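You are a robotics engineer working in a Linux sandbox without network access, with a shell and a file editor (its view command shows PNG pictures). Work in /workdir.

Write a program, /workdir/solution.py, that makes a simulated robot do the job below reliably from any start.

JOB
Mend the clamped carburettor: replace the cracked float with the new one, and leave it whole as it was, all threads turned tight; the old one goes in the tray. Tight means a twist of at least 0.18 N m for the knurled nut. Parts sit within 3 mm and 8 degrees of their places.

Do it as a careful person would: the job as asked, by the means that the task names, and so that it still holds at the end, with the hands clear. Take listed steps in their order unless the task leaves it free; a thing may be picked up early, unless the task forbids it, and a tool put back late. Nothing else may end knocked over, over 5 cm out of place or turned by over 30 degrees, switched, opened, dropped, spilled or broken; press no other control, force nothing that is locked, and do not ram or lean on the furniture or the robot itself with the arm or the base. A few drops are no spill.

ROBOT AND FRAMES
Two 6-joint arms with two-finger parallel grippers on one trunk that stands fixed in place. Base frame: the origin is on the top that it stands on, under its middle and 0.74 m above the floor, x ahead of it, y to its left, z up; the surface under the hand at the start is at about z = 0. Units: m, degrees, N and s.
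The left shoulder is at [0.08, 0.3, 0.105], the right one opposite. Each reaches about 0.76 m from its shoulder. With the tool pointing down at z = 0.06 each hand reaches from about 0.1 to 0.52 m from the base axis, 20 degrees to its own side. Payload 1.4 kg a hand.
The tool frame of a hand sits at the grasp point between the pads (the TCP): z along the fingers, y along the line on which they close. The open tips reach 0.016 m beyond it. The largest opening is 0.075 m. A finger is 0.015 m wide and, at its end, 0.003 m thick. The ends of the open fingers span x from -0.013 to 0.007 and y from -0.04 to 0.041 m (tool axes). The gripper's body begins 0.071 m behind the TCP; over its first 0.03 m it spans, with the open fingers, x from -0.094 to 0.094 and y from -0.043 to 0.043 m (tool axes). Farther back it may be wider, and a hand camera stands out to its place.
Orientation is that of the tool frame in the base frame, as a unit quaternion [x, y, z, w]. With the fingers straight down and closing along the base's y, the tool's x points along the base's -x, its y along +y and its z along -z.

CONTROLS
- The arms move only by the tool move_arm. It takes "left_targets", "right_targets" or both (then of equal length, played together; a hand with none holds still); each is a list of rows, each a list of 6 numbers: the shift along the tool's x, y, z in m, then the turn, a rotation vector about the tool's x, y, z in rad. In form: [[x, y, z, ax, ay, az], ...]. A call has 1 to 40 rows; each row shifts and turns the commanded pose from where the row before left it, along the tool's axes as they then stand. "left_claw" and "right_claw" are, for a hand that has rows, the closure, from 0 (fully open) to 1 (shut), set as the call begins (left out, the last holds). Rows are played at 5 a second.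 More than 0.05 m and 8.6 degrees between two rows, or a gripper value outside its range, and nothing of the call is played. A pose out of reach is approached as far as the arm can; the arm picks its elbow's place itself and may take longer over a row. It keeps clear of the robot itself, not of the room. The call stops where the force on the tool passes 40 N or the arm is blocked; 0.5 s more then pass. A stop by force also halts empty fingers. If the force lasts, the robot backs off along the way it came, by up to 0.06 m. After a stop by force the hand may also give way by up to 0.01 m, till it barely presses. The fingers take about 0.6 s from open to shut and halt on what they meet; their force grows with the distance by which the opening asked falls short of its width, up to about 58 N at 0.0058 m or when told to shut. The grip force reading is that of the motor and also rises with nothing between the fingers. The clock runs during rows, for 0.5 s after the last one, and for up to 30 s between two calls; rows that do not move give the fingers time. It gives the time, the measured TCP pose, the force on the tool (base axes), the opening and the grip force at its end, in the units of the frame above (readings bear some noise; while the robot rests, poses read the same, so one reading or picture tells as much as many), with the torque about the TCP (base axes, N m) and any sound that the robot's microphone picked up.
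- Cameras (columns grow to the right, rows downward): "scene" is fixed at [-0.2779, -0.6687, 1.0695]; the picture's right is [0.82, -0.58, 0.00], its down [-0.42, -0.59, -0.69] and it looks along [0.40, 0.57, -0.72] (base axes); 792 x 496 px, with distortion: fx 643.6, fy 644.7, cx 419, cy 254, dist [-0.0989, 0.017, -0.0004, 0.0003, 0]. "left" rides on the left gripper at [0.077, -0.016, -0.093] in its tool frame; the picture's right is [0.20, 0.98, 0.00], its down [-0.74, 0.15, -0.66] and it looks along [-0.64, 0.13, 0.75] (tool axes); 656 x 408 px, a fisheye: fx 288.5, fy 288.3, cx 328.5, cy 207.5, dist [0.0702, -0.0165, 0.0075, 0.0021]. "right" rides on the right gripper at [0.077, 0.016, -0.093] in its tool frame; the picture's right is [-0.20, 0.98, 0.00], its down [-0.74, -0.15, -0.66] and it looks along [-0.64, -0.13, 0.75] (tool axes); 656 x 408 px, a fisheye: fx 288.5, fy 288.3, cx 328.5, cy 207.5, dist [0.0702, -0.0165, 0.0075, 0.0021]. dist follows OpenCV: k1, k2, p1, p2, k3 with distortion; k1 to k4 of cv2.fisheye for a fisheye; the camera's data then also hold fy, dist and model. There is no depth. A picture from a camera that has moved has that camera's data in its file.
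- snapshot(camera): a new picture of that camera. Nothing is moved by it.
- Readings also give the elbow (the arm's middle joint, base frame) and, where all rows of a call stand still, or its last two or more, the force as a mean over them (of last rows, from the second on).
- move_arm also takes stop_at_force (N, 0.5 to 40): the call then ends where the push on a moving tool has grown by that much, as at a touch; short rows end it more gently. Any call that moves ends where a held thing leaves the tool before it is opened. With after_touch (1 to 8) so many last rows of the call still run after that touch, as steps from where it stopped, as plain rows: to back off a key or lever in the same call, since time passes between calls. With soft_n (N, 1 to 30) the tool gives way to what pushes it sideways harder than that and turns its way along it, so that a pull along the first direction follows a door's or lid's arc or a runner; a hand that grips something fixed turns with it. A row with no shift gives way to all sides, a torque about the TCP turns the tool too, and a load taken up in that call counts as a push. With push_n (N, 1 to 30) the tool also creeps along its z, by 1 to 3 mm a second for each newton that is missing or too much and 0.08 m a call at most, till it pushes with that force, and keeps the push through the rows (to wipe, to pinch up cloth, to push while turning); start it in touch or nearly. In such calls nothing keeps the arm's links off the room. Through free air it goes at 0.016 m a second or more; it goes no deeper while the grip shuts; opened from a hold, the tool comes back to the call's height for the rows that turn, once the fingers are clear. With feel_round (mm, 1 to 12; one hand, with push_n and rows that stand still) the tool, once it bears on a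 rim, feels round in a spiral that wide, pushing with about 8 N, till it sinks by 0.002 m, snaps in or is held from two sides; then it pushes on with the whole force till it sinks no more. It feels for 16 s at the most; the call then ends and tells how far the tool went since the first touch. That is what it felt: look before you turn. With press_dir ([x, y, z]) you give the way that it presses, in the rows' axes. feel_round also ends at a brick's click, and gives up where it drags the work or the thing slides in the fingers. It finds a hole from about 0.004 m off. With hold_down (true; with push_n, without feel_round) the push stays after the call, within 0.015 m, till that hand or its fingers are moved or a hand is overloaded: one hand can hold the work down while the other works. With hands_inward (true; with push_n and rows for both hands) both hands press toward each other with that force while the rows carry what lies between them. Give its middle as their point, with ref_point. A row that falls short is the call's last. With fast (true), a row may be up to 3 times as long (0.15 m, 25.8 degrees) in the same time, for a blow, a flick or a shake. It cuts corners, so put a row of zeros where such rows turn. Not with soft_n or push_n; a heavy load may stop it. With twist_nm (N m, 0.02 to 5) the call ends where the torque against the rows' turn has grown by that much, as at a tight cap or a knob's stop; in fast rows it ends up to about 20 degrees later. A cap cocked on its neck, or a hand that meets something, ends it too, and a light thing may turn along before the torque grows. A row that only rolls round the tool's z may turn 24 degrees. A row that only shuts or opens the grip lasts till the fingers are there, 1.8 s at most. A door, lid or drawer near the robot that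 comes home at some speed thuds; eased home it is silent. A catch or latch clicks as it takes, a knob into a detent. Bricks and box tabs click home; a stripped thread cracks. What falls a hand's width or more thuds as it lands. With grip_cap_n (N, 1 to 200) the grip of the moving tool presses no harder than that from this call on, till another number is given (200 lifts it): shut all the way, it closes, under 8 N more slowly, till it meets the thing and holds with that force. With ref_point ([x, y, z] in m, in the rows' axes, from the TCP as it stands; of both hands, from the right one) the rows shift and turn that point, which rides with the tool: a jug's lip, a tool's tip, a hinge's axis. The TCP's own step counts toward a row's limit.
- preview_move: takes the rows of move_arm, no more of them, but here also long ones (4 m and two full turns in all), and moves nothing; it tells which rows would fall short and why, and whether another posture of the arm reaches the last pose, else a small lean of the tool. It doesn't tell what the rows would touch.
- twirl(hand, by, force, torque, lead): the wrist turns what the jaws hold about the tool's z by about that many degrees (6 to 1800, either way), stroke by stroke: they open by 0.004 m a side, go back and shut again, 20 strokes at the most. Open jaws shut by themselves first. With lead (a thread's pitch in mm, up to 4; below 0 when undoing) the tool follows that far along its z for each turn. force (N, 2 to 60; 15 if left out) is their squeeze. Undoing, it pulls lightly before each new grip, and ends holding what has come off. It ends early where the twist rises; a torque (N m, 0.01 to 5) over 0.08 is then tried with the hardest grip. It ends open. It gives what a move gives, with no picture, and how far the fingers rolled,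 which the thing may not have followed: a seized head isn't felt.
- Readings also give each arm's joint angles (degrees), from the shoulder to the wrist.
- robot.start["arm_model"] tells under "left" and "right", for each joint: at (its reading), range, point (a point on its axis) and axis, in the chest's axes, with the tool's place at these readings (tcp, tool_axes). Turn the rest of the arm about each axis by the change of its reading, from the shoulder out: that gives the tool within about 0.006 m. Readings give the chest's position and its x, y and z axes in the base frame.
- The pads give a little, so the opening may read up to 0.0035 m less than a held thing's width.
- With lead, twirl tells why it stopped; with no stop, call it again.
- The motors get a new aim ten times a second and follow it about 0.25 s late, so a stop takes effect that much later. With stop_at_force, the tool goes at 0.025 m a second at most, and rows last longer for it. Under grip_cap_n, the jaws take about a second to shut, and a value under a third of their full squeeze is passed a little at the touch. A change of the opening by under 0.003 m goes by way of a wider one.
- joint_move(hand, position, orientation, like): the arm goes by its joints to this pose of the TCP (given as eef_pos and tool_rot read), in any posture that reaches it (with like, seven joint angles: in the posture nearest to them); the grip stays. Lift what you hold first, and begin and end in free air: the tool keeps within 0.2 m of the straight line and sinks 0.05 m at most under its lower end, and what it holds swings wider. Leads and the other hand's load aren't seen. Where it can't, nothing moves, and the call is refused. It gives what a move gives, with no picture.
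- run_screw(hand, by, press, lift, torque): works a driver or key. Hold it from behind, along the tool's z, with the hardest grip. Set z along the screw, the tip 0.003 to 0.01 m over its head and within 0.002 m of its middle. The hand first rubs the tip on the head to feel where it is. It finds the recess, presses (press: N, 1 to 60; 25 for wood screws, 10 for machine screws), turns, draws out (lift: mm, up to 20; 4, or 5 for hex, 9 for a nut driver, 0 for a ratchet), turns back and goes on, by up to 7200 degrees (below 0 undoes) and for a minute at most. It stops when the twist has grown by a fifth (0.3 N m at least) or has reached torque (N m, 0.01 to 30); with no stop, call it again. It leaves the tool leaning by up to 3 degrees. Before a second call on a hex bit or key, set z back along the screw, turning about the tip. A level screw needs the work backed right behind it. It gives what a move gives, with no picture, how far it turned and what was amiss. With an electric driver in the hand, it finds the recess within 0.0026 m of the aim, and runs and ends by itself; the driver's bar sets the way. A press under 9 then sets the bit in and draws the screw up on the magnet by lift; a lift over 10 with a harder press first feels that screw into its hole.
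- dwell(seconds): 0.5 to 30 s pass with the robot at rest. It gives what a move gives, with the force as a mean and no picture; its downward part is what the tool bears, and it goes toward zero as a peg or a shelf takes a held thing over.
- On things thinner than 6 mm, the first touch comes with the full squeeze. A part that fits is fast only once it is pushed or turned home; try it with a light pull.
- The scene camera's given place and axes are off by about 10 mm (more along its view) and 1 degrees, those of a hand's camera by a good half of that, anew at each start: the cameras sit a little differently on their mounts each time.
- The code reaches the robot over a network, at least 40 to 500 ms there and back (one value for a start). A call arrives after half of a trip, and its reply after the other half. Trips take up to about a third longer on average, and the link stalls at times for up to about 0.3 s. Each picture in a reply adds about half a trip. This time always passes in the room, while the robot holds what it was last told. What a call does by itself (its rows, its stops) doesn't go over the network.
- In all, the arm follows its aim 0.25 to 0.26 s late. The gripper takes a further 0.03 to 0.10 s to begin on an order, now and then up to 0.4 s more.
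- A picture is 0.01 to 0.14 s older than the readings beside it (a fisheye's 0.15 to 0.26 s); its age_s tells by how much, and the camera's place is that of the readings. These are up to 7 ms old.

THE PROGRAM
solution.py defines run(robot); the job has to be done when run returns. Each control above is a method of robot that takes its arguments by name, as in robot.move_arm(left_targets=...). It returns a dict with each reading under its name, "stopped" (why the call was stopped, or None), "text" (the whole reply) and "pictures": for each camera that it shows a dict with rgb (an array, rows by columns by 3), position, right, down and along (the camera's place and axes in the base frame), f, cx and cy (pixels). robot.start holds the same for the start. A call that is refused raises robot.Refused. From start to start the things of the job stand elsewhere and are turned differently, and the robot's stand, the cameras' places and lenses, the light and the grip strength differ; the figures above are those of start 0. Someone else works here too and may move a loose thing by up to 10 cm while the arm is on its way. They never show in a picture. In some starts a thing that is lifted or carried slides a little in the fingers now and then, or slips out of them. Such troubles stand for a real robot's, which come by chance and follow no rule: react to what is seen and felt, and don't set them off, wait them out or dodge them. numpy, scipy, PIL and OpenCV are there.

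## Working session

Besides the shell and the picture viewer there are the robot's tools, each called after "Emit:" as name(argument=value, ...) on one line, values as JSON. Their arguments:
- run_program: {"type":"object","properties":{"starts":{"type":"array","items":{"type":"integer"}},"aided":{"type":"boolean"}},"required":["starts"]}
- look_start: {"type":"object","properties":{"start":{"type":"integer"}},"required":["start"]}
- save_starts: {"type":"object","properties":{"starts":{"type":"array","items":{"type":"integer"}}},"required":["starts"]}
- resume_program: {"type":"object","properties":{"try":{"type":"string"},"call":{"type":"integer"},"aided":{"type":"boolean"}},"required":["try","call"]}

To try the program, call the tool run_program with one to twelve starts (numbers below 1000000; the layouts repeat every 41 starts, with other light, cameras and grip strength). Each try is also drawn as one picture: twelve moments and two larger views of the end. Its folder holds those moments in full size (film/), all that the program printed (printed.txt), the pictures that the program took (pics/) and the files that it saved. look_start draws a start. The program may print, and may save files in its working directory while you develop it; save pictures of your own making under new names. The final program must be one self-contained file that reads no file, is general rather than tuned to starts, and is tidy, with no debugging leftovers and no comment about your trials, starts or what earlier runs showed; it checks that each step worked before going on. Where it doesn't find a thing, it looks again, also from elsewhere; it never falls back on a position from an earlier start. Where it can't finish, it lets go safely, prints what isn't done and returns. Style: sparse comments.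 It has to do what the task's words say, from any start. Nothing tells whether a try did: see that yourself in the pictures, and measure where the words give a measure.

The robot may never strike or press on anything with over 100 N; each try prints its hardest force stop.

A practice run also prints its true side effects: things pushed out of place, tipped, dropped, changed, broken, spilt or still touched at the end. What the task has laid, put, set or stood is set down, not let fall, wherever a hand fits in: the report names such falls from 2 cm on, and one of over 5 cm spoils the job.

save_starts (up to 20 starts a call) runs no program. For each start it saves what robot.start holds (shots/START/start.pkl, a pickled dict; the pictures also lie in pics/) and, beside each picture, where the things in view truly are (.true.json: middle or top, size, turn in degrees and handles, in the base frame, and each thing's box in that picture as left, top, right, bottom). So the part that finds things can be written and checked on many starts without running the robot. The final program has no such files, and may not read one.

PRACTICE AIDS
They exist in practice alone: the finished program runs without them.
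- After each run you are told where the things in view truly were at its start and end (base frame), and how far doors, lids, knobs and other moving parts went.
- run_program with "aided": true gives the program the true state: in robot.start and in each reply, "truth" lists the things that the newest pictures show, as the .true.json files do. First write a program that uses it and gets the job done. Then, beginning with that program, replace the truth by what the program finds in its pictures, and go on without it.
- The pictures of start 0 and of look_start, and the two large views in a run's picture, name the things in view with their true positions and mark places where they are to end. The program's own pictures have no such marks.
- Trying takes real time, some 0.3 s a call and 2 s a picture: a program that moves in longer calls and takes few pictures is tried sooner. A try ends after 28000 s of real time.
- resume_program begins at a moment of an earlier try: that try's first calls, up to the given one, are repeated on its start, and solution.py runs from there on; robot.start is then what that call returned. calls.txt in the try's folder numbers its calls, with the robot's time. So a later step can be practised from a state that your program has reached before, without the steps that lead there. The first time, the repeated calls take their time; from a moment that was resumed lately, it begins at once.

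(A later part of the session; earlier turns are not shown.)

```bash
cd /workdir; cat src/f_bench.py
```

```text
# ---------------------------------------------------------------- the bench

HIGH = 0.15
TURNS = np.radians([0, 30, -30, 60, -60, 90, -90])
# Points on the open gripper and its camera, in the tool frame.
HAND = np.vstack([np.linspace(np.multiply(a, [1, s, 1]), np.multiply(b, [1, s, 1]), 7) for s in (-1, 1) for a, b in (
    ((-7, 41, 16), (-75, 55, -65)), ((7, 41, 16), (8, 62, -70)), ((-94, 0, -71), (-80, 60, -71)),
    ((8, 0, -80), (94, 0, -75)), ((94, 30, -75), (94, 30, -115)), ((-94, 0, -71), (-120, 0, -190)))]) * MM


class Bench:
    """Where things are known or thought to be, and how to move among them."""

    def __init__(self, robot):
        self.robot = robot
        self.arms = [Arm(robot, side) for side in ('left', 'right')]
        self.parts = self.nut, self.cup, self.old, self.new = make_parts()
        self.mounted = [self.old, self.cup, self.nut]
        self.carb = self.leaflet = self.tray = None
        self.leaflet_score, self.tray_score, self.scene_error = 0.25, 0.4, np.zeros(2)
        self.sighted = set()
        self.taken = []

    def gaps(self, P, ignore=()):
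        """Least distance of some points from each of the things that stand about."""
        drums = [((0, 0), 0.06, 0.12)]
        for arm in self.arms:
            drums += [(arm.chain.base + (0, side), 0.06, 0.01) for side in (-0.06, 0.06)]
            drums.append((arm.chain.base, 0.068, 0.13) if arm in ignore else (arm.chain.base, 0.1, 0.5))
        drums += [(p.place, p.radius, p.height) for p in self.parts if p.place is not None and p not in ignore]
        if self.tray is not None and 'tray' not in ignore:
            drums.append((self.tray[:2, 3], 0.07, 0.024))
        if self.carb is not None and 'carburettor' not in ignore:
            drums += [(self.carb[:2, 3], radius, top) for radius, top in ((0.075, 0.012), (0.05, 0.07), (0.028, 0.115))]
        gaps = [np.maximum(np.linalg.norm(P[:, :2] - xy, axis=1) - radius, P[:, 2] - top).min()
                for xy, radius, top in drums]
        if self.leaflet is not None:
            x, y, z = apply(inv(self.leaflet), P).T
            gaps.append(np.max([np.abs(x) - 0.21, (z - 0.008) / 2 - y * 0.866, -y, y - 0.19, z - 0.265], 0).min() - 0.012)
        return np.array(gaps)

    def headroom(self, arm, T):
        return self.gaps(apply(T, HAND), [arm, 'carburettor']).min()

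    def in_tray(self, xy):
        return self.tray is not None and (np.abs(apply(inv(self.tray), [*xy, 0])[:2]) < [0.042, 0.032]).all()

    def strain(self, arm, poses, thing):
        """How much speaks against some tool poses at one place; under 4 is good."""
        xy, yaw = poses[0][:2, 3], heading(poses[0])
        ignore = [arm, thing] + ['tray'] * int(self.in_tray(xy))
        gaps = np.min([self.gaps(apply(T, HAND), ignore) for T in poses], 0)
        snags = sum(dist(xy, T[:3, 3]) < 0.03 and abs(wrap(heading(T) - yaw)) < 20 * DEG for T in arm.snags)
        turn = abs(wrap(yaw - arm.chain.bearing(xy)))
        return turn / 2 + arm.lean(poses[-1]) / DEG + np.maximum(0.02 - gaps, 0).sum() / 0.006 + 4 * snags

    def stance(self, arm, xy, thing, heights=(0.02, 0.055)):
        """Strain and heading of the best way for this arm to work at a place from straight above."""
        return min((self.strain(arm, [down(xy, z, yaw) for z in heights], thing), yaw)
                   for yaw in arm.chain.bearing(xy) + TURNS)

    def withdraw(self, arms):
        for arm in arms:
            if np.linalg.norm((arm.tool - self.home(arm))[:3, 3]) > 0.03:
                self.swing(arm, self.home(arm))

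    def travel(self, arm, goal):
        self.withdraw(other for other in self.arms if other is not arm)
        self.swing(arm, goal)

    def swing(self, arm, goal):
        """Rise, swing round the arm's base over everything but the leaflet, and come down."""
        if arm.astray:
            arm.glide(shifted(arm.tool, UP * max(0, min(0.03, HIGH - arm.tool[2, 3]))), free=False)
            arm.resume()
        chain, start, z = arm.chain, arm.tool, max(HIGH, goal[2, 3])
        ends = np.array([(dist(T[:3, 3], chain.base), chain.bearing(T[:3, 3]),
                          wrap(heading(T) - chain.bearing(T[:3, 3]))) for T in (start, goal)])
        if dist(start[:3, 3], goal[:3, 3]) < 0.025 and abs(ends[1, 2] - ends[0, 2]) < 10 * DEG:
            z = max(start[2, 3], goal[2, 3])
        options = []
        for tuck in (0.6, 0.32, 0.28, 0.24, 0.2, 0.16):
            knots = [ends[0], *np.minimum(ends, [tuck, np.inf, np.inf]), ends[1]]
            polar = [ends[0]]
            for a, b in zip(knots, knots[1:]):
                rows = np.abs(b - a) / [0.03, 5.5 * DEG, 7 * DEG]
                polar += list(np.linspace(a, b, int(np.ceil(max(rows[0], rows[1] + rows[2]))) + 1)[1:])
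            path = [down(chain.base + r * np.array([np.cos(b), np.sin(b)]), z, b + turn) for r, b, turn in polar]
            room = np.array([self.headroom(arm, T) for T in path])
            options.append((min(room.min() - min(room[0], room[-1], 0.025), -0.002) + tuck / 100, path))
        path = max(options, key=lambda option: option[0])[1]
        arm.follow(join([start, path[0]], 0.02) + path[1:] + join([path[-1], goal], 0.02))

    def home(self, arm):
        out = np.sign(arm.chain.base[1]) * 40 * DEG
        return down(arm.chain.base + 0.16 * np.array([np.cos(out), np.sin(out)]), HIGH, out)

    def overview(self, picture):
        """Note the leaflet, the tray and the carburettor's likely places in a picture of the scene camera."""
        view = View(picture)
        view.T[:2, 3] += self.scene_error
        (score, T), = sweep(view, LEAFLET_PATTERN, grid((0.33, 0.15), (0.13, 0.3), 0.01),
                            np.arange(-126, -53, 4) * DEG, 1)
        dbg('leaflet', score, T[:2, 3], heading(T) / DEG)
        if score > self.leaflet_score:
            self.leaflet, self.leaflet_score = T, min(score, 0.6)
        self.cover_fixtures(view, carb=False)
        plates = sweep(view, PLATE_PATTERN, grid(*BENCH, 0.008), np.arange(0, 180, 15) * DEG)
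        (score, T), = sweep(view, TRAY_PATTERN, grid(*BENCH, 0.012), np.arange(0, 180, 20) * DEG, 1)
        dbg('tray', score, T[:2, 3], 'plates', [(round(s, 2), T[:2, 3]) for s, T in plates])
        if score > self.tray_score:
            self.tray, self.tray_score = T, score
        return view, [T[:2, 3] for score, T in plates if score > 0.4]

    def fresh_overview(self):
        self.withdraw(self.arms)
        return self.overview(self.robot.snapshot(camera='scene')['pictures']['scene'])

    def cover_fixtures(self, view, carb=True):
        if self.leaflet is not None:
            view.cover(view.hidden, inv(view.T) @ self.leaflet @ pose(None, [0, 0.015, 0]), LEAFLET, 0)
        if carb and self.carb is not None:
            for solid in (box(116, 96, 0, 8), lathe((30, 0), (30, 66), (26, 100), (13, 115))):
                view.cover(view.hidden, inv(view.T) @ self.carb, solid, 0)
        return view

    def vantage(self, arm, xy, back=0.03):
        """A pose from which the hand's camera has a good view round a place."""
        bearing = arm.chain.bearing(xy)
        reach = np.clip(dist(xy, arm.chain.base) - back, 0.15, 0.32)
        for r in np.arange(reach, 0.149, -0.02):
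            T = down(arm.chain.base + r * np.array([np.cos(bearing), np.sin(bearing)]), HIGH, bearing)
            if self.headroom(arm, T) > 0.02:
                break
        return T

    def nearest(self, xy):
        return min(self.arms, key=lambda arm: dist(xy, arm.chain.base))

    def lookouts(self, hints):
        """Hands and poses to look from: at the hinted places first, then all over the bench."""
        for xy in hints:
            yield self.nearest(xy), self.vantage(self.nearest(xy), xy)
        for radius in (0.16, 0.27):
            for arm in self.arms:
                for bearing in np.radians([-20, 25, 70]) * -np.sign(arm.chain.base[1]):
                    yield arm, self.vantage(arm, arm.chain.base + radius * np.array([np.cos(bearing), np.sin(bearing)]), 0)

    def fit_carb(self, view, guess, search=12):
        model, spread = carburettor_model(self.mounted), [0.01] * 3 + [3 * DEG] * 3
        first = Fit(view, model, inv(view.T) @ guess, spread, search)
        if first.count < 80 or first.shares[-1] < 0.4:
            return None
        # The plate alone leaves the tilt uncertain, and the top may then settle on wrong edges.
        fits = [Fit(view, model, nudge(first.T, np.radians([0, 0, 0, a, b, 0])), spread, reaches=(4, 3, 2, 2))
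                for a, b in ((0, 0), (2, 0), (-2, 0), (0, 2), (0, -2))]
        fit = max([first] + fits, key=lambda fit: fit.count and fit.support + np.mean(fit.shares))
        dbg('carb fit', len(self.mounted), round(fit.support, 2), np.array(fit.shares), fit.count)
        return fit if fit.support > 0.45 and fit.shares[-1] > 0.65 else None

    def seek_carb(self, view, centre, half):
        for score, T in sweep(view, PLATE_PATTERN, grid(centre, half, 0.006), np.arange(0, 180, 7.5) * DEG, 2):
            dbg('plate', score, T[:2, 3], heading(T) / DEG)
            for guess in (T, T @ upright((0, 0), 0, np.pi / 2)) if score > 0.35 else ():
                fit = self.fit_carb(view, guess, 20)
                if fit:
                    return fit

    def find_carb(self, hints):
        """Look for the carburettor, and place it where it asks for the least joint offsets."""
        for arm, T in self.lookouts(hints):
            self.travel(arm, T)
            fit = self.seek_carb(self.cover_fixtures(arm.look(), carb=False), T[:2, 3], 0.16)
            if fit:
                break
        else:
            raise GiveUp('the carburettor is nowhere to be seen')

        def offsets(x):
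            return arm.offsets_for(upright(x[:2], 0, x[2]) @ inv(fit.T) @ inv(arm.camera))

        seen = fit.view.T @ fit.T
        x = least_squares(offsets, [*seen[:2, 3], heading(seen)], diff_step=1e-3, max_nfev=8).x
        self.carb, arm.offsets, self.sighted = upright(x[:2], 0, x[2]), offsets(x), {arm.side}
        dbg('carb', x[:2], x[2] / DEG, arm.offsets / DEG)

    def survey(self):
        """Find the carburettor, correct the scene camera by it, and find the other things."""
        pictures = [self.robot.start['pictures']['scene']]
        hints = self.overview(pictures[0])[1]
        self.withdraw(self.arms)
        pictures.append(self.robot.snapshot(camera='scene')['pictures']['scene'])
        hints = self.overview(pictures[1])[1] or hints
        self.find_carb(hints)
        if hints and dist(hints[0], self.carb[:3, 3]) < 0.055:
            self.scene_error += self.carb[:2, 3] - hints[0]
        self.leaflet_score, self.tray_score = 0.25, 0.4
        self.seek(self.new, [self.overview(picture)[0] for picture in pictures])

    def sight(self, arm):
        """Look at the carburettor, and correct the arm's offsets by it."""
        view, known = arm.look(), arm.side in self.sighted
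        if arm.load:
            self.check_grip(arm, view)
        fit = known and self.fit_carb(view, self.carb) or self.seek_carb(view, self.carb[:2, 3], 0.12)
        if not fit:
            self.find_carb(self.fresh_overview()[1])
            raise Setback('the carburettor was not where it had been')
        T = min((rolled(fit.T, turn) for turn in (0, np.pi)),
                key=lambda T: abs(wrap(heading(view.T @ T) - heading(self.carb))))
        seen, before = view.T @ T, arm.tool
        shift = dist(apply(seen, UP * STUD_TOP), self.carb[:2, 3]) + 0.1 * abs(wrap(heading(seen) - heading(self.carb)))
        moved = shift > (0.025 if known else 0.05)
        if moved:
            self.carb = upright(apply(seen, UP * STUD_TOP), 0, heading(seen))
        arm.offsets = arm.offsets_for(self.carb @ inv(T) @ inv(arm.camera))
        self.sighted.add(arm.side)
        view.T = arm.tool @ arm.camera
        dbg('sight', arm.side, 'moved', (arm.tool - before)[:3, 3] * 1000, 'offsets', arm.offsets / DEG)
        dbg_held(self, arm)
        if moved:
            raise Setback('the carburettor has been moved')
        return view

    def gauge(self, view, part):
        """Measure how far a part stands over its seat; False if it is not seen on the carburettor."""
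        seat = inv(view.T) @ shifted(self.carb, UP * part.seat)
        spread = [part.play, part.play, 2 * MM, 0.1 * DEG, 0.1 * DEG, 1e-4]
        fit = best(Fit(view, part.silhouette, seat @ pose(None, UP * lift * MM), spread, reaches=(3, 2, 2))
                   for lift in (0, 2, 4, 6, 8))
        dbg('gauge', part.name, fit.support, fit.count, (inv(seat) @ fit.T)[:3, 3] * 1000, part.merit(fit))
        if fit.support > 0.5:
            part.lift = (inv(seat) @ fit.T)[2, 3]
        return fit.support > 0.5

    def check_grip(self, arm, view):
        """Measure how the load sits in the fingers, where it may have slid, and mask it in the view."""
        part, spread = arm.load, [4 * MM, 0.5 * MM, 4 * MM, 0.3 * DEG, DEG, 1e-4]
        fits = [Fit(view, part.model, inv(arm.camera) @ shifted(arm.grip, UP * slide * MM), spread, 9)
                for slide in (0, 6, 12, 18)]
        fit = fits[0] if fits[0].support > best(fits).support - 0.1 else best(fits)
        dbg('grip', part.name, np.array([f.support for f in fits]), (arm.camera @ fit.T)[:3, 3] * 1000, difference(arm.grip, arm.camera @ fit.T) * 1000)
        if fit.support > 0.35:
            arm.grip = arm.camera @ fit.T
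        view.cover(view.hidden, inv(arm.camera) @ arm.grip, part.solid, 3)

    def spot(self, view, part, around, half):
        """True pose of a loose part near a place, or None."""
        others = [p for p in self.parts if p is not part and p.place is not None and not p.fallen]
        candidates = part.candidates(view, grid(around, half, 0.002), 0)
        if part.fallen and dist(around, self.carb[:3, 3]) < half + 0.04:
            for floor in (0.066, 0.095):
                candidates += part.candidates(view, grid(self.carb[:2, 3], 0.03, 0.002), floor)
        found = [(0.5, None)]
        for score, centre in candidates:
            for fit in part.fits(view, centre):
                T = view.T @ fit.T
                dbg('spot', part.name, round(score, 2), np.array(fit.shares), fit.count, part.centre(T) * 1000, T[:3, 2], part.merit(fit))
                if abs(part.centre(T)[2] - centre[2]) < 0.025 and all(dist(centre, p.place) > p.radius for p in others):
                    found.append((part.merit(fit) + 0.3 * (score - 0.8), T))
        T = max(found, key=lambda f: f[0])[1]
        if T is None or not part.fallen:
            return T
        axis = T[:3, 2]
        if axis[2] < -0.2 if part.reversible else part.axis is not None and axis @ part.axis < -0.5 and abs(axis[2]) < 0.5:
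            axis = -axis
        return part.posed(part.centre(T), axis)

    def scan(self, arm, part, around, half):
        return self.spot(self.cover_fixtures(arm.look(), carb=not part.fallen), part, around, half)

    def seek(self, part, scenes=()):
        """Find a part that is not where it was, or whose place is not yet known."""
        hints, part.place = [] if part.place is None else [part.place], None
        likely = [found for scene in scenes or self.fresh_overview()[:1]
                  for found in sweep(self.cover_fixtures(scene), part.pattern, grid(*BENCH, 0.003), count=2)]
        dbg('hints', [(round(s, 2), T[:2, 3]) for s, T in likely])
        hints = [T[:2, 3] for score, T in sorted(likely, key=lambda f: -f[0])[:2] if score > 0.55] + hints
        for arm, T in self.lookouts(hints):
            self.travel(arm, T)
            found = self.scan(arm, part, T[:2, 3], 0.18)
            if found is not None:
                part.place = part.centre(found)[:2]
                return
        raise GiveUp(f'the {part.name} is nowhere to be seen')

    def find_tray(self, arm):
        """Look for the tray from where the hand is; the view if it shows."""
        view = self.cover_fixtures(arm.look())
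        if arm.load:
            self.check_grip(arm, view)
        (score, T), = sweep(view, TRAY_PATTERN, grid(arm.tool[:2, 3], 0.15, 0.006), np.arange(0, 180, 9) * DEG, 1)
        spread = [0.02, 0.02, 0.01, DEG, DEG, 10 * DEG]
        guesses = [T @ upright((0, 0), z, turn) for z in (0, -0.008, 0.008) for turn in (0, np.pi / 2)]
        guesses += [] if self.tray is None else [self.tray]
        fit = best(Fit(view, tray_model, inv(view.T) @ guess, spread, 18, (8, 6, 4, 3, 2)) for guess in guesses)
        found = view.T @ fit.T
        dbg('tray', score, fit.support, fit.count, found[:3, 3] * 1000)
        if score > 0.35 and fit.support > 0.45:
            self.tray, self.tray_score = upright(found[:2, 3], found[2, 3], heading(found)), 1
            return view

    def seek_tray(self):
        self.tray, self.tray_score = None, 0.4
        self.fresh_overview()
        for arm, T in self.lookouts([] if self.tray is None else [self.tray[:2, 3]]):
            self.travel(arm, T)
            if self.find_tray(arm):
                return
        raise GiveUp('the tray is nowhere to be seen')

    def bare(self, view, xy, radius):
        """Whether the bench shows no sharp edges round a place."""
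        spots = grid(xy, radius, 2 * MM)
        spots = spots[np.linalg.norm(spots - xy, axis=1) < radius]
        uv = view.pixels(inv(view.T), np.c_[spots, np.zeros(len(spots))])
        uv = uv[view.shows(uv)]
        return not len(uv) or np.percentile(view.roughness(uv), 97) < 30

    def free_spot(self, part, arms, tilts=(0,)):
        """A clear place on the bench, near the carburettor, where these arms can work with the hand so tilted."""
        spots = grid((0.2, 0), (0.1, 0.44), 0.02)
        reach = np.array([np.linalg.norm(spots - arm.chain.base, axis=1) for arm in arms])
        room = np.array([self.gaps(np.array([[*xy, 0.0]]), [part, *arms]).min() for xy in spots]) - part.radius
        cost = np.linalg.norm(spots - self.carb[:2, 3], axis=1) / 0.1 + np.maximum(0.06 - room, 0) / 0.01
        cost += (np.maximum(reach - 0.34, 0) + np.maximum(0.17 - reach, 0)).sum(0) / 0.03
        cost += np.maximum(spots[:, 0] - 0.26, 0) / 0.04
        for xy in self.taken:
            cost += 10 * (np.linalg.norm(spots - xy, axis=1) < 0.05)

        def strain(arm, xy):
            if not any(tilts):
                return self.stance(arm, xy, part)[0]
            return max(self.strain(arm, [down(xy, 0.02, arm.chain.bearing(xy) + turn, tilt)], part)
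                       for turn in TURNS[-2:] for tilt in tilts)

        ranked = cost.argsort()[:60 if any(tilts) else 8]
        return spots[min(ranked, key=lambda i: cost[i] + sum(strain(arm, spots[i]) for arm in arms))]
```

```bash
cd /workdir; cat src/g_job.py
```

```text
# ---------------------------------------------------------------- handling

SQUEEZE = 20
TILT = 38 * DEG
SQUARE = 12 * DEG


def quarters(pitch):
    """By how many quarter turns a load of this pitch is off upright once a tilting hand has laid it down."""
    return np.sign(pitch) * np.ceil(max(abs(pitch) - TILT - 24 * DEG, 0) / (np.pi / 2))


def grasp_pose(part, where, yaw, tilt):
    """Tool pose with the pads well over the middle of a part, and the fingertips clear of its floor."""
    T = down((0, 0), 0, yaw, tilt)
    T = backed(shifted(T, part.centre(where)), 5 * MM)
    return shifted(T, UP * max(0, apply(where, part.solid)[:, 2].min() + 3 * MM - apply(T, TIP_CORNERS)[:, 2].min()))


def clear_of(part, where, goal, gap):
    """A grasp pose drawn back till the fingertips are a gap away from the part."""
    return backed(goal, TIP + gap - apply(inv(goal) @ where, part.solid)[:, 2].min())


class Handler(Bench):
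    """Taking parts up and setting them down."""

    def holding(self, arm, xy, z, yaw):
        """Tool pose that holds the load upright, with its underside at a place."""
        return upright(xy, z, yaw) @ inv(arm.grip)

    def resting(self, arm, xy, floor, yaw):
        """Tool pose that lays the load on a floor, as near to upright as the hand can tilt it."""
        T = down((0, 0), 0, yaw, np.clip(arm.pitch - quarters(arm.pitch) * np.pi / 2, -TILT, TILT))
        lowest = apply(T, np.vstack([apply(arm.grip, arm.load.solid), TIP_CORNERS]))[:, 2].min()
        return shifted(T, [*(xy - arm.load.centre(T @ arm.grip)[:2]), floor - lowest])

    def carb_stance(self, arm):
        return self.stance(arm, self.carb[:2, 3], 'carburettor', (0.085, 0.138))

    def carb_arms(self):
        """The arms that can work on the carburettor, the better one first."""
        ranked = sorted(self.arms, key=lambda a: self.carb_stance(a)[0] + 3 * dist(self.carb[:3, 3], a.chain.base))
        return ranked[:1] + [arm for arm in ranked[1:] if self.carb_stance(arm)[0] < 1.5]

    def table_arms(self, xy, thing, slack=0):
        """The arms that can work at a place on the bench, the better one first."""
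        strains = {arm: self.stance(arm, xy, thing)[0] for arm in self.arms}
        ranked = sorted(self.arms, key=lambda arm: strains[arm] + 10 * dist(xy, arm.chain.base))
        return [arm for arm in ranked if strains[arm] <= max(1.5, strains[ranked[0]]) + slack]

    def inspect(self, arm, part, yaw):
        """Look from above at the part on top of the carburettor; if it is not there, it has fallen."""
        xy = self.carb[:2, 3]
        for turn in (0, -np.sign(wrap(yaw - arm.chain.bearing(xy)) or 1) * 40 * DEG):
            self.travel(arm, down(xy, HIGH, yaw + turn))
            if self.gauge(self.sight(arm), part):
                return self.travel(arm, down(xy, HIGH, yaw)) if turn else None
        self.mounted.pop().lose(xy)
        raise Setback(f'the {part.name} is not seen on the carburettor')

    def grasp(self, arm, part, where, goal):
        """Come down over a part that lies at a true pose, and close on it."""
        above, near = clear_of(part, where, goal, 4 * MM), backed(goal, 8 * MM)
        arm.follow(line(arm.tool, above, 0.012) + line(above, near, 6 * MM), opening=2 * part.radius + 0.028)
        dbg('near', part.name, 'miss', (arm.tool - near)[:3, 3] * 1000)
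        arm.follow(line(near, shifted(goal, 0.5 * np.clip((near - arm.tool)[:3, 3], -5 * MM, 5 * MM)), 4 * MM))
        dbg('grasp', part.name, 'miss', (arm.tool - goal)[:3, 3] * 1000, arm.force)
        if arm.tool[2, 3] - goal[2, 3] > 10 * MM or not arm.shut(part, SQUEEZE):
            arm.release()
            arm.glide(backed(above, 0.015), 0.012, free=False)
            raise Setback(f'the fingers missed the {part.name}')
        arm.hold(part, where)

    def take_off(self, arm, part):
        yaw = self.carb_stance(arm)[1]
        self.inspect(arm, part, yaw)
        xy = self.carb[:2, 3]
        where = upright(xy, part.seat + part.lift)
        self.grasp(arm, part, where, grasp_pose(part, where, yaw, 0))
        self.mounted.pop()
        arm.glide(self.holding(arm, xy, STUD_TOP + 0.014, yaw), 5 * MM)
        self.sight(arm)

    def plan_grasp(self, arm, part, where):
        """The best grasp across a part's round side; a part laid down here is taken so that it can be tipped up."""
        axis, options = where[:3, 2], []
        yaws = arm.chain.bearing(part.place) + TURNS
        if abs(axis[2]) < 0.95:
            yaws = np.arctan2(axis[1], axis[0]) + np.array([0, np.pi])
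        for yaw in yaws:
            for tilt in (0, -20 * DEG, 20 * DEG) + (() if part.axis is None else (-TILT,)):
                goal, pitch = grasp_pose(part, where, yaw, tilt), wrap(leaning(axis, yaw) + tilt)
                regrasps = abs(quarters(pitch)) + (abs(pitch) > SQUARE)
                cost = self.strain(arm, [goal, backed(goal, 0.04)], part) + abs(tilt) / TILT + 5 * regrasps
                options.append((cost + 0.5 * (abs(wrap(yaw - heading(arm.tool))) > 10 * DEG), goal))
        return min(options, key=lambda option: option[0])[1]

    def pick(self, arm, part):
        if arm.side not in self.sighted:
            self.travel(arm, self.vantage(arm, self.carb[:2, 3]))
            self.sight(arm)
        self.travel(arm, self.vantage(arm, part.place, 0))
        where = self.scan(arm, part, part.place, 0.13)
        if where is None:
            self.seek(part)
            raise Setback(f'the {part.name} was not where it had been')
        part.place = part.centre(where)[:2]
        if arm not in self.table_arms(part.place, part, 3):
            raise Setback(f'the {part.name} is out of the {arm.side} hand\'s reach')
        goal = self.plan_grasp(arm, part, where)
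        for _ in range(3):
            dbg('plan', part.name, heading(goal) / DEG, leaning(-goal[:3, 2], heading(goal)) / -DEG, where[:3, 2])
            self.travel(arm, clear_of(part, where, goal, 0.025))
            where = self.spot(arm.look(), part, part.place, 0.02)
            if where is None:
                raise Setback(f'the {part.name} has been moved')
            part.place, before = part.centre(where)[:2], goal
            goal = self.plan_grasp(arm, part, where)
            if np.linalg.norm(difference(before, goal)[3:]) < 18 * DEG:
                self.grasp(arm, part, where, goal)
                part.fallen = where[2, 2] < 0.95 or abs(arm.pitch) > SQUARE
                return
        raise Setback(f'it is not clear how the {part.name} lies')

    def lower(self, arm, goal):
        """Lower the load till it stands; False if something holds it up well above the goal."""
        poses = line(arm.tool, shifted(goal, UP * 0.012), 0.015)
        for depth in (-9 * MM, -16 * MM, -23 * MM):
            arm.follow(poses + line(poses[-1] if poses else arm.tool, shifted(goal, UP * depth), 3 * MM), free=False)
            height, poses = arm.tool[2, 3] - goal[2, 3], []
            dbg('lower', depth, 'height', height * 1000, arm.force)
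            if height - depth > (3 * MM if arm.force[2] > 3 else 7 * MM):
                break
        short = arm.short
        arm.relax()
        return height < 0.015 and not short

    def park(self, arm, arms):
        """Set the load down on the bench within reach of these arms, or where there is room to tip it up."""
        part, tipped = arm.load, abs(arm.pitch) > SQUARE
        for _ in range(4):
            if tipped:
                xy = self.free_spot(part, [arm], (-TILT, TILT))
                yaw = arm.chain.bearing(xy) + np.pi / 2 * (1 if wrap(heading(arm.tool) - arm.chain.bearing(xy)) > 0 else -1)
                zones = [(xy + offset * pointing(yaw)[:2], 0.04) for offset in (0, -0.1, 0.1)]
            else:
                xy = self.free_spot(part, arms)
                yaw, zones = self.stance(arm, xy, part)[1], [(xy, part.radius + 0.018)]
            dbg('park', part.name, xy, yaw / DEG, 'pitch', arm.pitch / DEG)
            self.travel(arm, down(xy, HIGH, arm.chain.bearing(xy) if tipped else yaw))
            view = self.cover_fixtures(arm.look())
            self.check_grip(arm, view)
            if all(self.bare(view, *zone) for zone in zones):
                break
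            self.taken.append(xy)
        goal = self.resting(arm, xy, 0, yaw)
        if tipped:
            self.travel(arm, shifted(goal, UP * 0.06))
        if not self.lower(arm, goal):
            self.taken.append(xy)
            raise Setback(f'something lies where the {part.name} was to stand')
        part.place, part.axis = part.centre(arm.carried)[:2], pointing(yaw, quarters(arm.pitch) * np.pi / 2)
        arm.release()
        if tipped:
            arm.glide(backed(arm.tool, 0.045), 0.01, free=False)

    def obtain(self, part, arms):
        """Get a part square into the hand of one of these arms, by way of the bench if need be."""
        for _ in range(14):
            arm = next((arm for arm in self.arms if arm.load is part), None)
            if arm in arms and not part.fallen:
                return arm
            if arm:
                self.park(arm, [arm, arms[0]])
                continue
            if part.place is None and part not in self.mounted:
                self.seek(part)
            able = self.carb_arms() if part in self.mounted else self.table_arms(part.place, part)
            arm = next((arm for arm in able if arm in arms), able[0])
            (self.take_off if part in self.mounted else self.pick)(arm, part)
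        raise GiveUp(f'the {part.name} cannot be got hold of')

    def align(self, arm, z, yaw):
        """Bring the load over the stud from a little higher up; gives the point that was aimed at."""
        xy = self.carb[:2, 3]
        aim = xy.copy()
        for again in (True, True, False):
            high = self.holding(arm, aim, z + 8 * MM, yaw)
            arm.follow(line(arm.tool, high, 4 * MM) + line(high, self.holding(arm, aim, z, yaw), 2.7 * MM))
            miss = arm.carried[:2, 3] - xy
            dbg('align', miss * 1000, (arm.carried[2, 3] - z) * 1000)
            if np.linalg.norm(miss) < 1.1 * MM or not again:
                return aim
            aim -= 0.4 * miss

    def circle(self, arm, z, yaw):
        """Feel for the hole in a spiral, bearing lightly on the stud."""
        turns = np.linspace(0, 1, 25)[1:]
        ring = (1 + 3.5 * turns) * MM * np.exp(6j * np.pi * turns)
        points = self.carb[:2, 3] + np.r_[np.c_[ring.real, ring.imag], np.zeros((2, 2))]
        arm.follow([self.holding(arm, xy, z, yaw) for xy in points], free=False)

    def put_on(self, part, entry):
        """Slide a part down over the stud; entry is its height where its hole meets the stud's top."""
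        arm = self.obtain(part, self.carb_arms())
        xy, yaw = self.carb[:2, 3], self.carb_stance(arm)[1]
        self.travel(arm, self.holding(arm, xy, STUD_TOP + 0.014, yaw))
        self.sight(arm)
        if entry < STUD_TOP - 0.01:
            arm.glide(self.holding(arm, xy, entry + 0.02, yaw))
            self.sight(arm)
        aim = self.align(arm, entry + 5 * MM, yaw)
        arm.glide(self.holding(arm, aim, entry - 9 * MM, yaw), 2.5 * MM, free=False)
        dbg('entry', (arm.carried[:3, 3] - [*xy, 0]) * 1000, arm.force)
        if arm.carried[2, 3] > entry - 4.5 * MM:
            self.circle(arm, entry - 9 * MM, yaw)
            dbg('circled', (arm.carried[:3, 3] - [*xy, 0]) * 1000, arm.force)
        if arm.carried[2, 3] < entry - 4.5 * MM:
            arm.glide(self.holding(arm, xy, part.seat - 6 * MM, yaw), 4 * MM, free=False)
        dbg('seat', (arm.carried[:3, 3] - [*xy, 0]) * 1000, arm.force)
        if arm.carried[2, 3] > part.seat + 4 * MM:
            raise Setback(f'the {part.name} does not go down over the stud')
        arm.relax()
        arm.release()
        part.lift = 0.0
        self.mounted.append(part)
```

```bash
cd /workdir; cat src/h_job.py; cat dev/harness.py dev/x4.py
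```

```text
# ---------------------------------------------------------------- the job

HARD = 45
STROKE = 200 * DEG
ADVANCE = 1 * MM * STROKE / (2 * np.pi)
THREAD = 6 * MM
NUT_GAP = 0.043
NUT_GRIP = 0.121
TWIST = 0.34


class Job(Handler):

    def __init__(self, robot):
        super().__init__(robot)
        self.idle_twists = [0.06]

    def reach_nut(self, arm, turn):
        """Measure the nut's height, and bring the open fingers round it."""
        yaw = arm.chain.bearing(self.carb[:2, 3]) + turn
        self.inspect(arm, self.nut, yaw)
        arm.glide(down(self.carb[:2, 3], NUT_GRIP + MM, yaw), 4 * MM, opening=NUT_GAP)

    def pinch_nut(self, arm, squeeze):
        if not arm.shut(self.nut, squeeze):
            raise Setback('the fingers missed the nut')

    def strokes(self, arm, way, squeezes, **options):
        """Turn the nut (way +1 screws it on); after each stroke, yields whether it went all the way."""
        nut = self.nut
        for squeeze in squeezes:
            self.pinch_nut(arm, squeeze)
            sag = np.clip(NUT_GRIP - arm.tool[2, 3], -3 * MM, 3 * MM)
            start = shifted(arm.command, UP * 0.6 * sag)
            whole = arm.roll(way * STROKE, **options)
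            dbg('stroke', way, 'lift', nut.lift * 1000, 'sag', sag * 1000, arm.force, arm.torque, (arm.tool - self.carb)[:2, 3] * 1000)
            if arm.width < 2 * nut.radius - 6 * MM:
                raise Setback('the nut has left the fingers')
            nut.lift = np.clip(nut.lift - way * ADVANCE, 0, THREAD)
            yield whole
            back = [rolled(start, way * STROKE * share) for share in (1, 1, 1, 0.5, 0, 0)]
            if arm.astray or not arm.play(back, opening=NUT_GAP):
                raise Setback('the hand was held up at the nut')

    def comes_up(self, arm):
        """Pull lightly on the nut, and tell whether it follows."""
        z = arm.tool[2, 3]
        arm.glide(shifted(arm.tool, UP * 0.011), 3 * MM, free=False)
        dbg('pull', (arm.tool[2, 3] - z) * 1000, arm.force)
        return arm.tool[2, 3] - z > 3 * MM and arm.force[2] > -5

    def free_nut(self, arm):
        nut = self.nut
        self.reach_nut(arm, -STROKE / 2)
        for whole in self.strokes(arm, -1, [HARD] + [30] * 14):
            depth = arm.tool[2, 3] - nut.seat - nut.lift
            if whole and nut.lift > THREAD - 1.3 * ADVANCE and self.comes_up(arm):
                break
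        else:
            raise Setback('the nut has not come off')
        arm.hold(self.mounted.pop(), arm.tool @ down((0, 0), depth, 0))
        arm.glide(shifted(arm.tool, UP * 0.012), 4 * MM)
        self.sight(arm)

    def start_nut(self, arm):
        """Set the nut on the stud and give it its first turn."""
        xy, nut = self.carb[:2, 3], self.nut
        yaw = arm.chain.bearing(xy) + STROKE / 2
        self.travel(arm, self.holding(arm, xy, STUD_TOP + 0.02, yaw))
        self.sight(arm)
        aim = self.align(arm, STUD_TOP + 5 * MM, yaw)
        arm.glide(self.holding(arm, aim, STUD_TOP - 6 * MM, yaw), 2.5 * MM, free=False)
        dbg('nut down', (arm.carried[:3, 3] - [*xy, 0]) * 1000, arm.force)
        arm.play([rolled(arm.command, STROKE * k / 20) for k in range(1, 21)], twist_nm=0.2)
        if self.comes_up(arm):
            raise Setback('the thread did not catch')
        arm.relax()
        arm.release()
        nut.lift = THREAD - ADVANCE
        self.mounted.append(nut)

    def run_down(self, arm):
        """Screw the nut on with a light grip, which slips before the thread can come to harm."""
        count = int(np.ceil(self.nut.lift / ADVANCE)) + 1
        for done, whole in enumerate(self.strokes(arm, 1, [SQUEEZE] * count, twist_nm=0.16), 1):
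            if not whole or done == count:
                return arm.release()
            if self.nut.lift > MM:
                self.idle_twists.append(arm.torque[2])

    def tighten(self, arm):
        """Turn on in small steps till three readings running show the twist, over what a free nut takes."""
        self.pinch_nut(arm, HARD)
        idle, turned, readings = max(np.median(self.idle_twists), 0.04), 0, []
        while len(readings) < 3:
            twist = arm.torque[2] - idle
            dbg('tighten', turned / DEG, twist, idle, (arm.chain.solve(arm.command, arm.q, limited=False) - arm.q)[5] / DEG)
            readings = readings + [twist] if np.mean(readings + [twist]) > TWIST else []
            step = 0 if readings else np.clip((TWIST - twist) / 0.03, 2, 6) * DEG
            turned += step
            if turned > 100 * DEG or not arm.roll(step):
                raise Setback('the nut has not come tight')
        arm.release()
        print(f'The nut took a twist of {np.mean(readings):.2f} N m.')

    def unscrew(self):
        arm = self.carb_arms()[0]
        if self.nut in self.mounted:
            self.free_nut(arm)
        self.park(self.obtain(self.nut, [arm]), [arm])

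    def lift_cup(self):
        arms = self.carb_arms()[:1]
        self.park(self.obtain(self.cup, arms), arms)

    def scrapped(self, arm):
        """Look whether the cracked float lies in the tray."""
        view = self.find_tray(arm)
        found = view and self.spot(view, self.old, self.tray[:2, 3], 0.045)
        return found is not None and self.in_tray(self.old.centre(found)[:2])

    def scrap(self):
        if self.tray is None:
            self.seek_tray()
        if self.old.place is not None and self.in_tray(self.old.place):
            arm = self.table_arms(self.tray[:2, 3], 'tray')[0]
            self.travel(arm, self.vantage(arm, self.tray[:2, 3]))
            if self.scrapped(arm):
                return
        arm = self.obtain(self.old, self.table_arms(self.tray[:2, 3], 'tray'))
        for z in (0.13, 0.085, 0.085):
            xy = self.tray[:2, 3]
            if arm not in self.table_arms(xy, 'tray', 3):
                raise Setback(f'the tray is out of the {arm.side} hand\'s reach')
            yaw = self.stance(arm, xy, 'tray')[1]
            self.travel(arm, down(xy, z, yaw))
            if not self.find_tray(arm):
                self.seek_tray()
                raise Setback('the tray was not where it had been')
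            if z < 0.1 and dist(xy, self.tray[:3, 3]) < 0.02:
                break
        if not self.lower(arm, self.resting(arm, self.tray[:2, 3], self.tray[2, 3] + TRAY_FLOOR, yaw)):
            raise Setback('the float does not go into the tray')
        arm.release()
        self.old.place = arm.tool[:2, 3]
        arm.glide(down(xy, 0.11, yaw), 0.015)
        if not self.scrapped(arm):
            raise Setback('the cracked float is not seen in the tray')

    def fit(self, part, entry):
        if part not in self.mounted or part.lift > 3 * MM:
            self.put_on(part, entry)
        arm = self.nearest_hand()
        self.inspect(arm, part, self.carb_stance(arm)[1])
        if part.lift > 3 * MM:
            raise Setback(f'the {part.name} does not sit on its seat')

    def nearest_hand(self):
        return min(self.carb_arms(), key=lambda arm: dist(self.carb[:3, 3], arm.tool[:3, 3]))

    def fit_float(self):
        self.fit(self.new, STUD_TOP)

    def fit_cup(self):
        self.fit(self.cup, STUD_TOP - 0.0325)

    def screw_on(self):
        nut = self.nut
        if nut not in self.mounted:
            self.start_nut(self.obtain(nut, self.carb_arms()))
        arm = self.nearest_hand()
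        self.reach_nut(arm, STROKE / 2)
        before = nut.lift
        self.run_down(arm)
        self.reach_nut(arm, 40 * DEG)
        if nut.lift > 1.5 * MM:
            if nut.lift > before - ADVANCE:
                self.free_nut(arm)
            raise Setback('the nut has not run down')
        self.tighten(arm)

    def check(self):
        arm = self.nearest_hand()
        self.travel(arm, down(self.carb[:2, 3], HIGH, self.carb_stance(arm)[1]))
        view = self.sight(arm)
        if not all(self.gauge(view, part) and part.lift < 2 * MM for part in (self.cup, self.nut)):
            print('The cup or the nut does not look seated.')
        self.withdraw(self.arms)

    def let_go(self):
        """Open the fingers where they are shut on no load."""
        for arm in self.arms:
            if arm.closed and not arm.load:
                arm.release()

    def abandon(self):
        """Set down what is held, and take the hands away."""
        self.let_go()
        for arm in self.arms:
            if arm.load:
                self.park(arm, [arm])
        self.withdraw(self.arms)


STEPS = [('find the carburettor', Job.survey), ('unscrew the nut', Job.unscrew), ('lift off the cup', Job.lift_cup),
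         ('put the cracked float in the tray', Job.scrap), ('fit the new float', Job.fit_float),
         ('fit the cup', Job.fit_cup), ('screw the nut tight', Job.screw_on), ('check the work', Job.check)]


def attempt(job, step):
    for _ in range(8):
        try:
            job.let_go()
            return step(job)
        except (Setback, job.robot.Refused) as setback:
            print(f'Trying again: {setback}.')
    raise GiveUp('too many tries went wrong')


def run(robot):
    job = Job(robot)
    for done, (_, step) in enumerate(STEPS):
        try:
            attempt(job, step)
        except GiveUp as reason:
            print(f'Stopped: {reason}. Not done: ' + '; '.join(name for name, _ in STEPS[done:]) + '.')
            with suppress(GiveUp):
                attempt(job, Job.abandon)
            return
    print('Done.')
"""Development wrapper: logging, checkpoints."""
import sys, pickle, glob, os, time, traceback
sys.path.insert(0,'/workdir/dev')
import numpy as np
np.set_printoptions(precision=2,suppress=True,linewidth=170)
import built as B
KNOWN=('time_s','left_','right_','left joints','right joints','taken','chest','stopped','text','pictures','truth')
class Proxy:
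    def __init__(s,robot,n=0):
        s.robot,s.start,s.Refused,s.n,s.t,s.truth,s.log=robot,robot.start,robot.Refused,n,robot.start.get('time_s',0),robot.start.get('truth'),[]
    def __getattr__(s,name):
        f=getattr(s.robot,name)
        def call(**kw):
            r=f(**kw); s.n+=1; s.t=r.get('time_s',s.t)
            if r.get('pictures'):
                s.picture=list(r['pictures'].values())[0]; s.truth=r.get('truth')
                if kw.get('camera')=='scene': s.log.append(dict(kind='scene',n=s.n,picture=s.picture,truth=s.truth))
            s.reply=r
            odd={k:v for k,v in r.items() if not k.startswith(KNOWN)}
            if odd or r.get('stopped'): B.dbg('REPLY',name,r.get('stopped'),odd,'widths',r.get('left_width'),r.get('right_width'))
            return r
        return call
def setup(proxy,state):
    out=open('dbg.txt','w',buffering=1)
    def dbg(*a): print('[%d %.0f]'%(proxy.n,proxy.t),*[round(float(x),3) if isinstance(x,(float,np.floating)) else x for x in a],file=out)
    def say(*a): dbg('>>>',*a); print('[%d]'%proxy.n,*a)
    B.print=say
    def dbg_view(arm,view):
        job=state['job']; fr=sys._getframe(2)
        proxy.log.append(dict(kind='hand',n=proxy.n,caller=fr.f_code.co_name,caller2=fr.f_back.f_code.co_name,picture=proxy.picture,truth=proxy.truth,side=arm.side,tool=arm.tool,camera=arm.camera,width=arm.width,q=arm.q,offsets=arm.offsets,
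            load=arm.load and arm.load.name,grip=arm.grip,carb=job.carb,leaflet=job.leaflet,mounted=[p.name for p in job.mounted],part=getattr(fr.f_locals.get('part'),'name',None),around=fr.f_locals.get('around'),half=fr.f_locals.get('half'),fallen={p.name:(p.fallen,p.axis) for p in job.parts},tray=job.tray,places={p.name:p.place for p in job.parts}))
        if proxy.truth: dbg('  truth',' '.join('%s%s%s'%(t['name'].split()[0][:5],np.round(np.array(t['centre'][:2]+t['foot_top_z'][:1])*1000).astype(int).tolist(),'T%d'%t['tilt'] if t['tilt']>1 else '') for t in proxy.truth if t['name'] in ('knurled nut','float cup','cracked float','new float','tray')))
    def dbg_follow(arm,Q,led,ok):
        state.setdefault('follows',[]).append(dict(n=proxy.n,side=arm.side,Q=np.array(Q),led=np.array(led),q=arm.q,ok=ok,force=arm.force,load=arm.load and arm.load.name))
    def dbg_held(job,arm):
        tr={t['name']:t for t in proxy.truth or []}
        t=arm.load and tr.get({'nut':'knurled nut','cup':'float cup'}.get(arm.load.name,arm.load.name))
        if t and 'clamped carburettor' in tr:
            want=np.r_[np.array(t['centre'][:2])-tr['clamped carburettor']['centre'][:2],t['foot_top_z'][0]]
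            err=B.apply(arm.carried,B.UP*arm.load.height/2)-B.UP*arm.load.height/2-job.carb[:3,3]-want
            dbg('  HELD ERR',arm.load.name,'tool axes',err@arm.tool[:3,:3]*1000)
    B.dbg,B.dbg_view,B.dbg_follow,B.dbg_held=dbg,dbg_view,dbg_follow,dbg_held
def save(job,proxy,k):
    job.robot=None
    for a in job.arms: a.robot=None
    pickle.dump((job,proxy.n,k),open(f'ck{k}.pkl','wb'))
    job.robot=proxy
    for a in job.arms: a.robot=proxy
    B.dbg('== checkpoint',k)
def run(robot,ck=None,extra=None,stop=99):
    state={}; proxy=Proxy(robot); setup(proxy,state); t0=time.time()
    try:
        if ck:
            job,proxy.n,first=pickle.load(open(glob.glob(f'/workdir/runs/{ck[0]}*/ck{ck[1]}.pkl')[0],'rb')); job.robot=proxy; job.__dict__.setdefault('leaflet_score',.6)
            for a in job.arms: a.robot=proxy
            for p,f in zip(job.parts,B.make_parts()): f.place=p.place; f.lift=getattr(p,'lift',0.); f.fallen=getattr(p,'fallen',False); f.axis=getattr(p,'axis',None); p.__dict__.update(f.__dict__)
        else: job,first=B.Job(proxy),0
        state['job']=job
        for k in range(first,min(stop,len(B.STEPS))):
            B.dbg('=====',B.STEPS[k][0],'real %.0f'%(time.time()-t0)); B.attempt(job,B.STEPS[k][1]); save(job,proxy,k+1)
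        if extra: extra(job,proxy)
        B.print('FINISHED')
    except (B.GiveUp,B.Setback) as e: B.print('GAVE UP',e)
    except Exception: B.print(traceback.format_exc())
    finally:
        for e in proxy.log: e['picture']=dict(e['picture'],rgb=B.cv2.imencode('.png',np.ascontiguousarray(e['picture']['rgb']))[1])
        pickle.dump(proxy.log,open('log.pkl','wb')); pickle.dump(state.get('follows'),open('follows.pkl','wb')); print('real',time.time()-t0,'robot',proxy.t)
"""Injected drops."""
import numpy as np, built as B
NAME={'nut':'knurled nut','cup':'float cup'}
def truth(proxy,part):
    t=[t for t in proxy.truth or [] if t['name']==NAME.get(part.name,part.name)]
    return t[0] if t else None
def drops(names,seed=0,near=0.0,low=0.0):
    def go(job,proxy):
        rng=np.random.default_rng(seed+int(job.carb[0,3]*1e4)); res=[]
        for name in names:
            if name=='skip': continue
            part=getattr(job,name)
            if part in job.mounted: continue
            try:
                B.attempt(job,lambda j:j.obtain(part,j.arms)); arm=[a for a in job.arms if a.load][0]
                for _ in range(200):
                    xy=job.carb[:2,3]+rng.uniform(-.08,.08,2) if rng.random()<near else np.array([rng.uniform(.13,.26),np.sign(arm.chain.base[1])*rng.uniform(-.05,.3)])
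                    yaw=arm.chain.bearing(xy)+rng.choice([-1,1])*rng.uniform(1,1.5); tilt=rng.uniform(-1,1)*1.1
                    z=rng.uniform(.09,.15)
                    T=B.down(xy,z,yaw,tilt)
                    if job.gaps(B.apply(T,B.HAND),[arm]).min()>.015 and arm.lean(T)<.03 and job.gaps(B.apply(T@arm.grip,part.solid),[arm]).min()>.005: break
                job.travel(arm,T); arm.load=None
                arm.play([B.shifted(arm.command,[*rng.uniform(-.012,.012,2),0.005])],opening=B.OPEN); part.lose(arm.tool[:3,3])
                n0=proxy.n; B.dbg('#### DROP',name,xy,z,tilt/B.DEG)
                B.attempt(job,lambda j:j.obtain(part,j.arms)); arm=[a for a in job.arms if a.load][0]
                B.attempt(job,lambda j:j.park(j.obtain(part,j.arms),[arm]))
                job.travel(arm,job.vantage(arm,part.place,0)); arm.look(); t=truth(proxy,part)
                B.print('RESULT',name,'calls',n0,proxy.n,t and (t['centre'],t['tilt']))
            except B.GiveUp as e:
                B.print('RESULT',name,'GAVE UP',e)
                try: B.attempt(job,B.Job.abandon)
                except B.GiveUp: pass
                names[:]=[n if n!=name else 'skip' for n in names]; job.skip=None
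            except AttributeError as e:
                if name!='skip': raise
    return go
```

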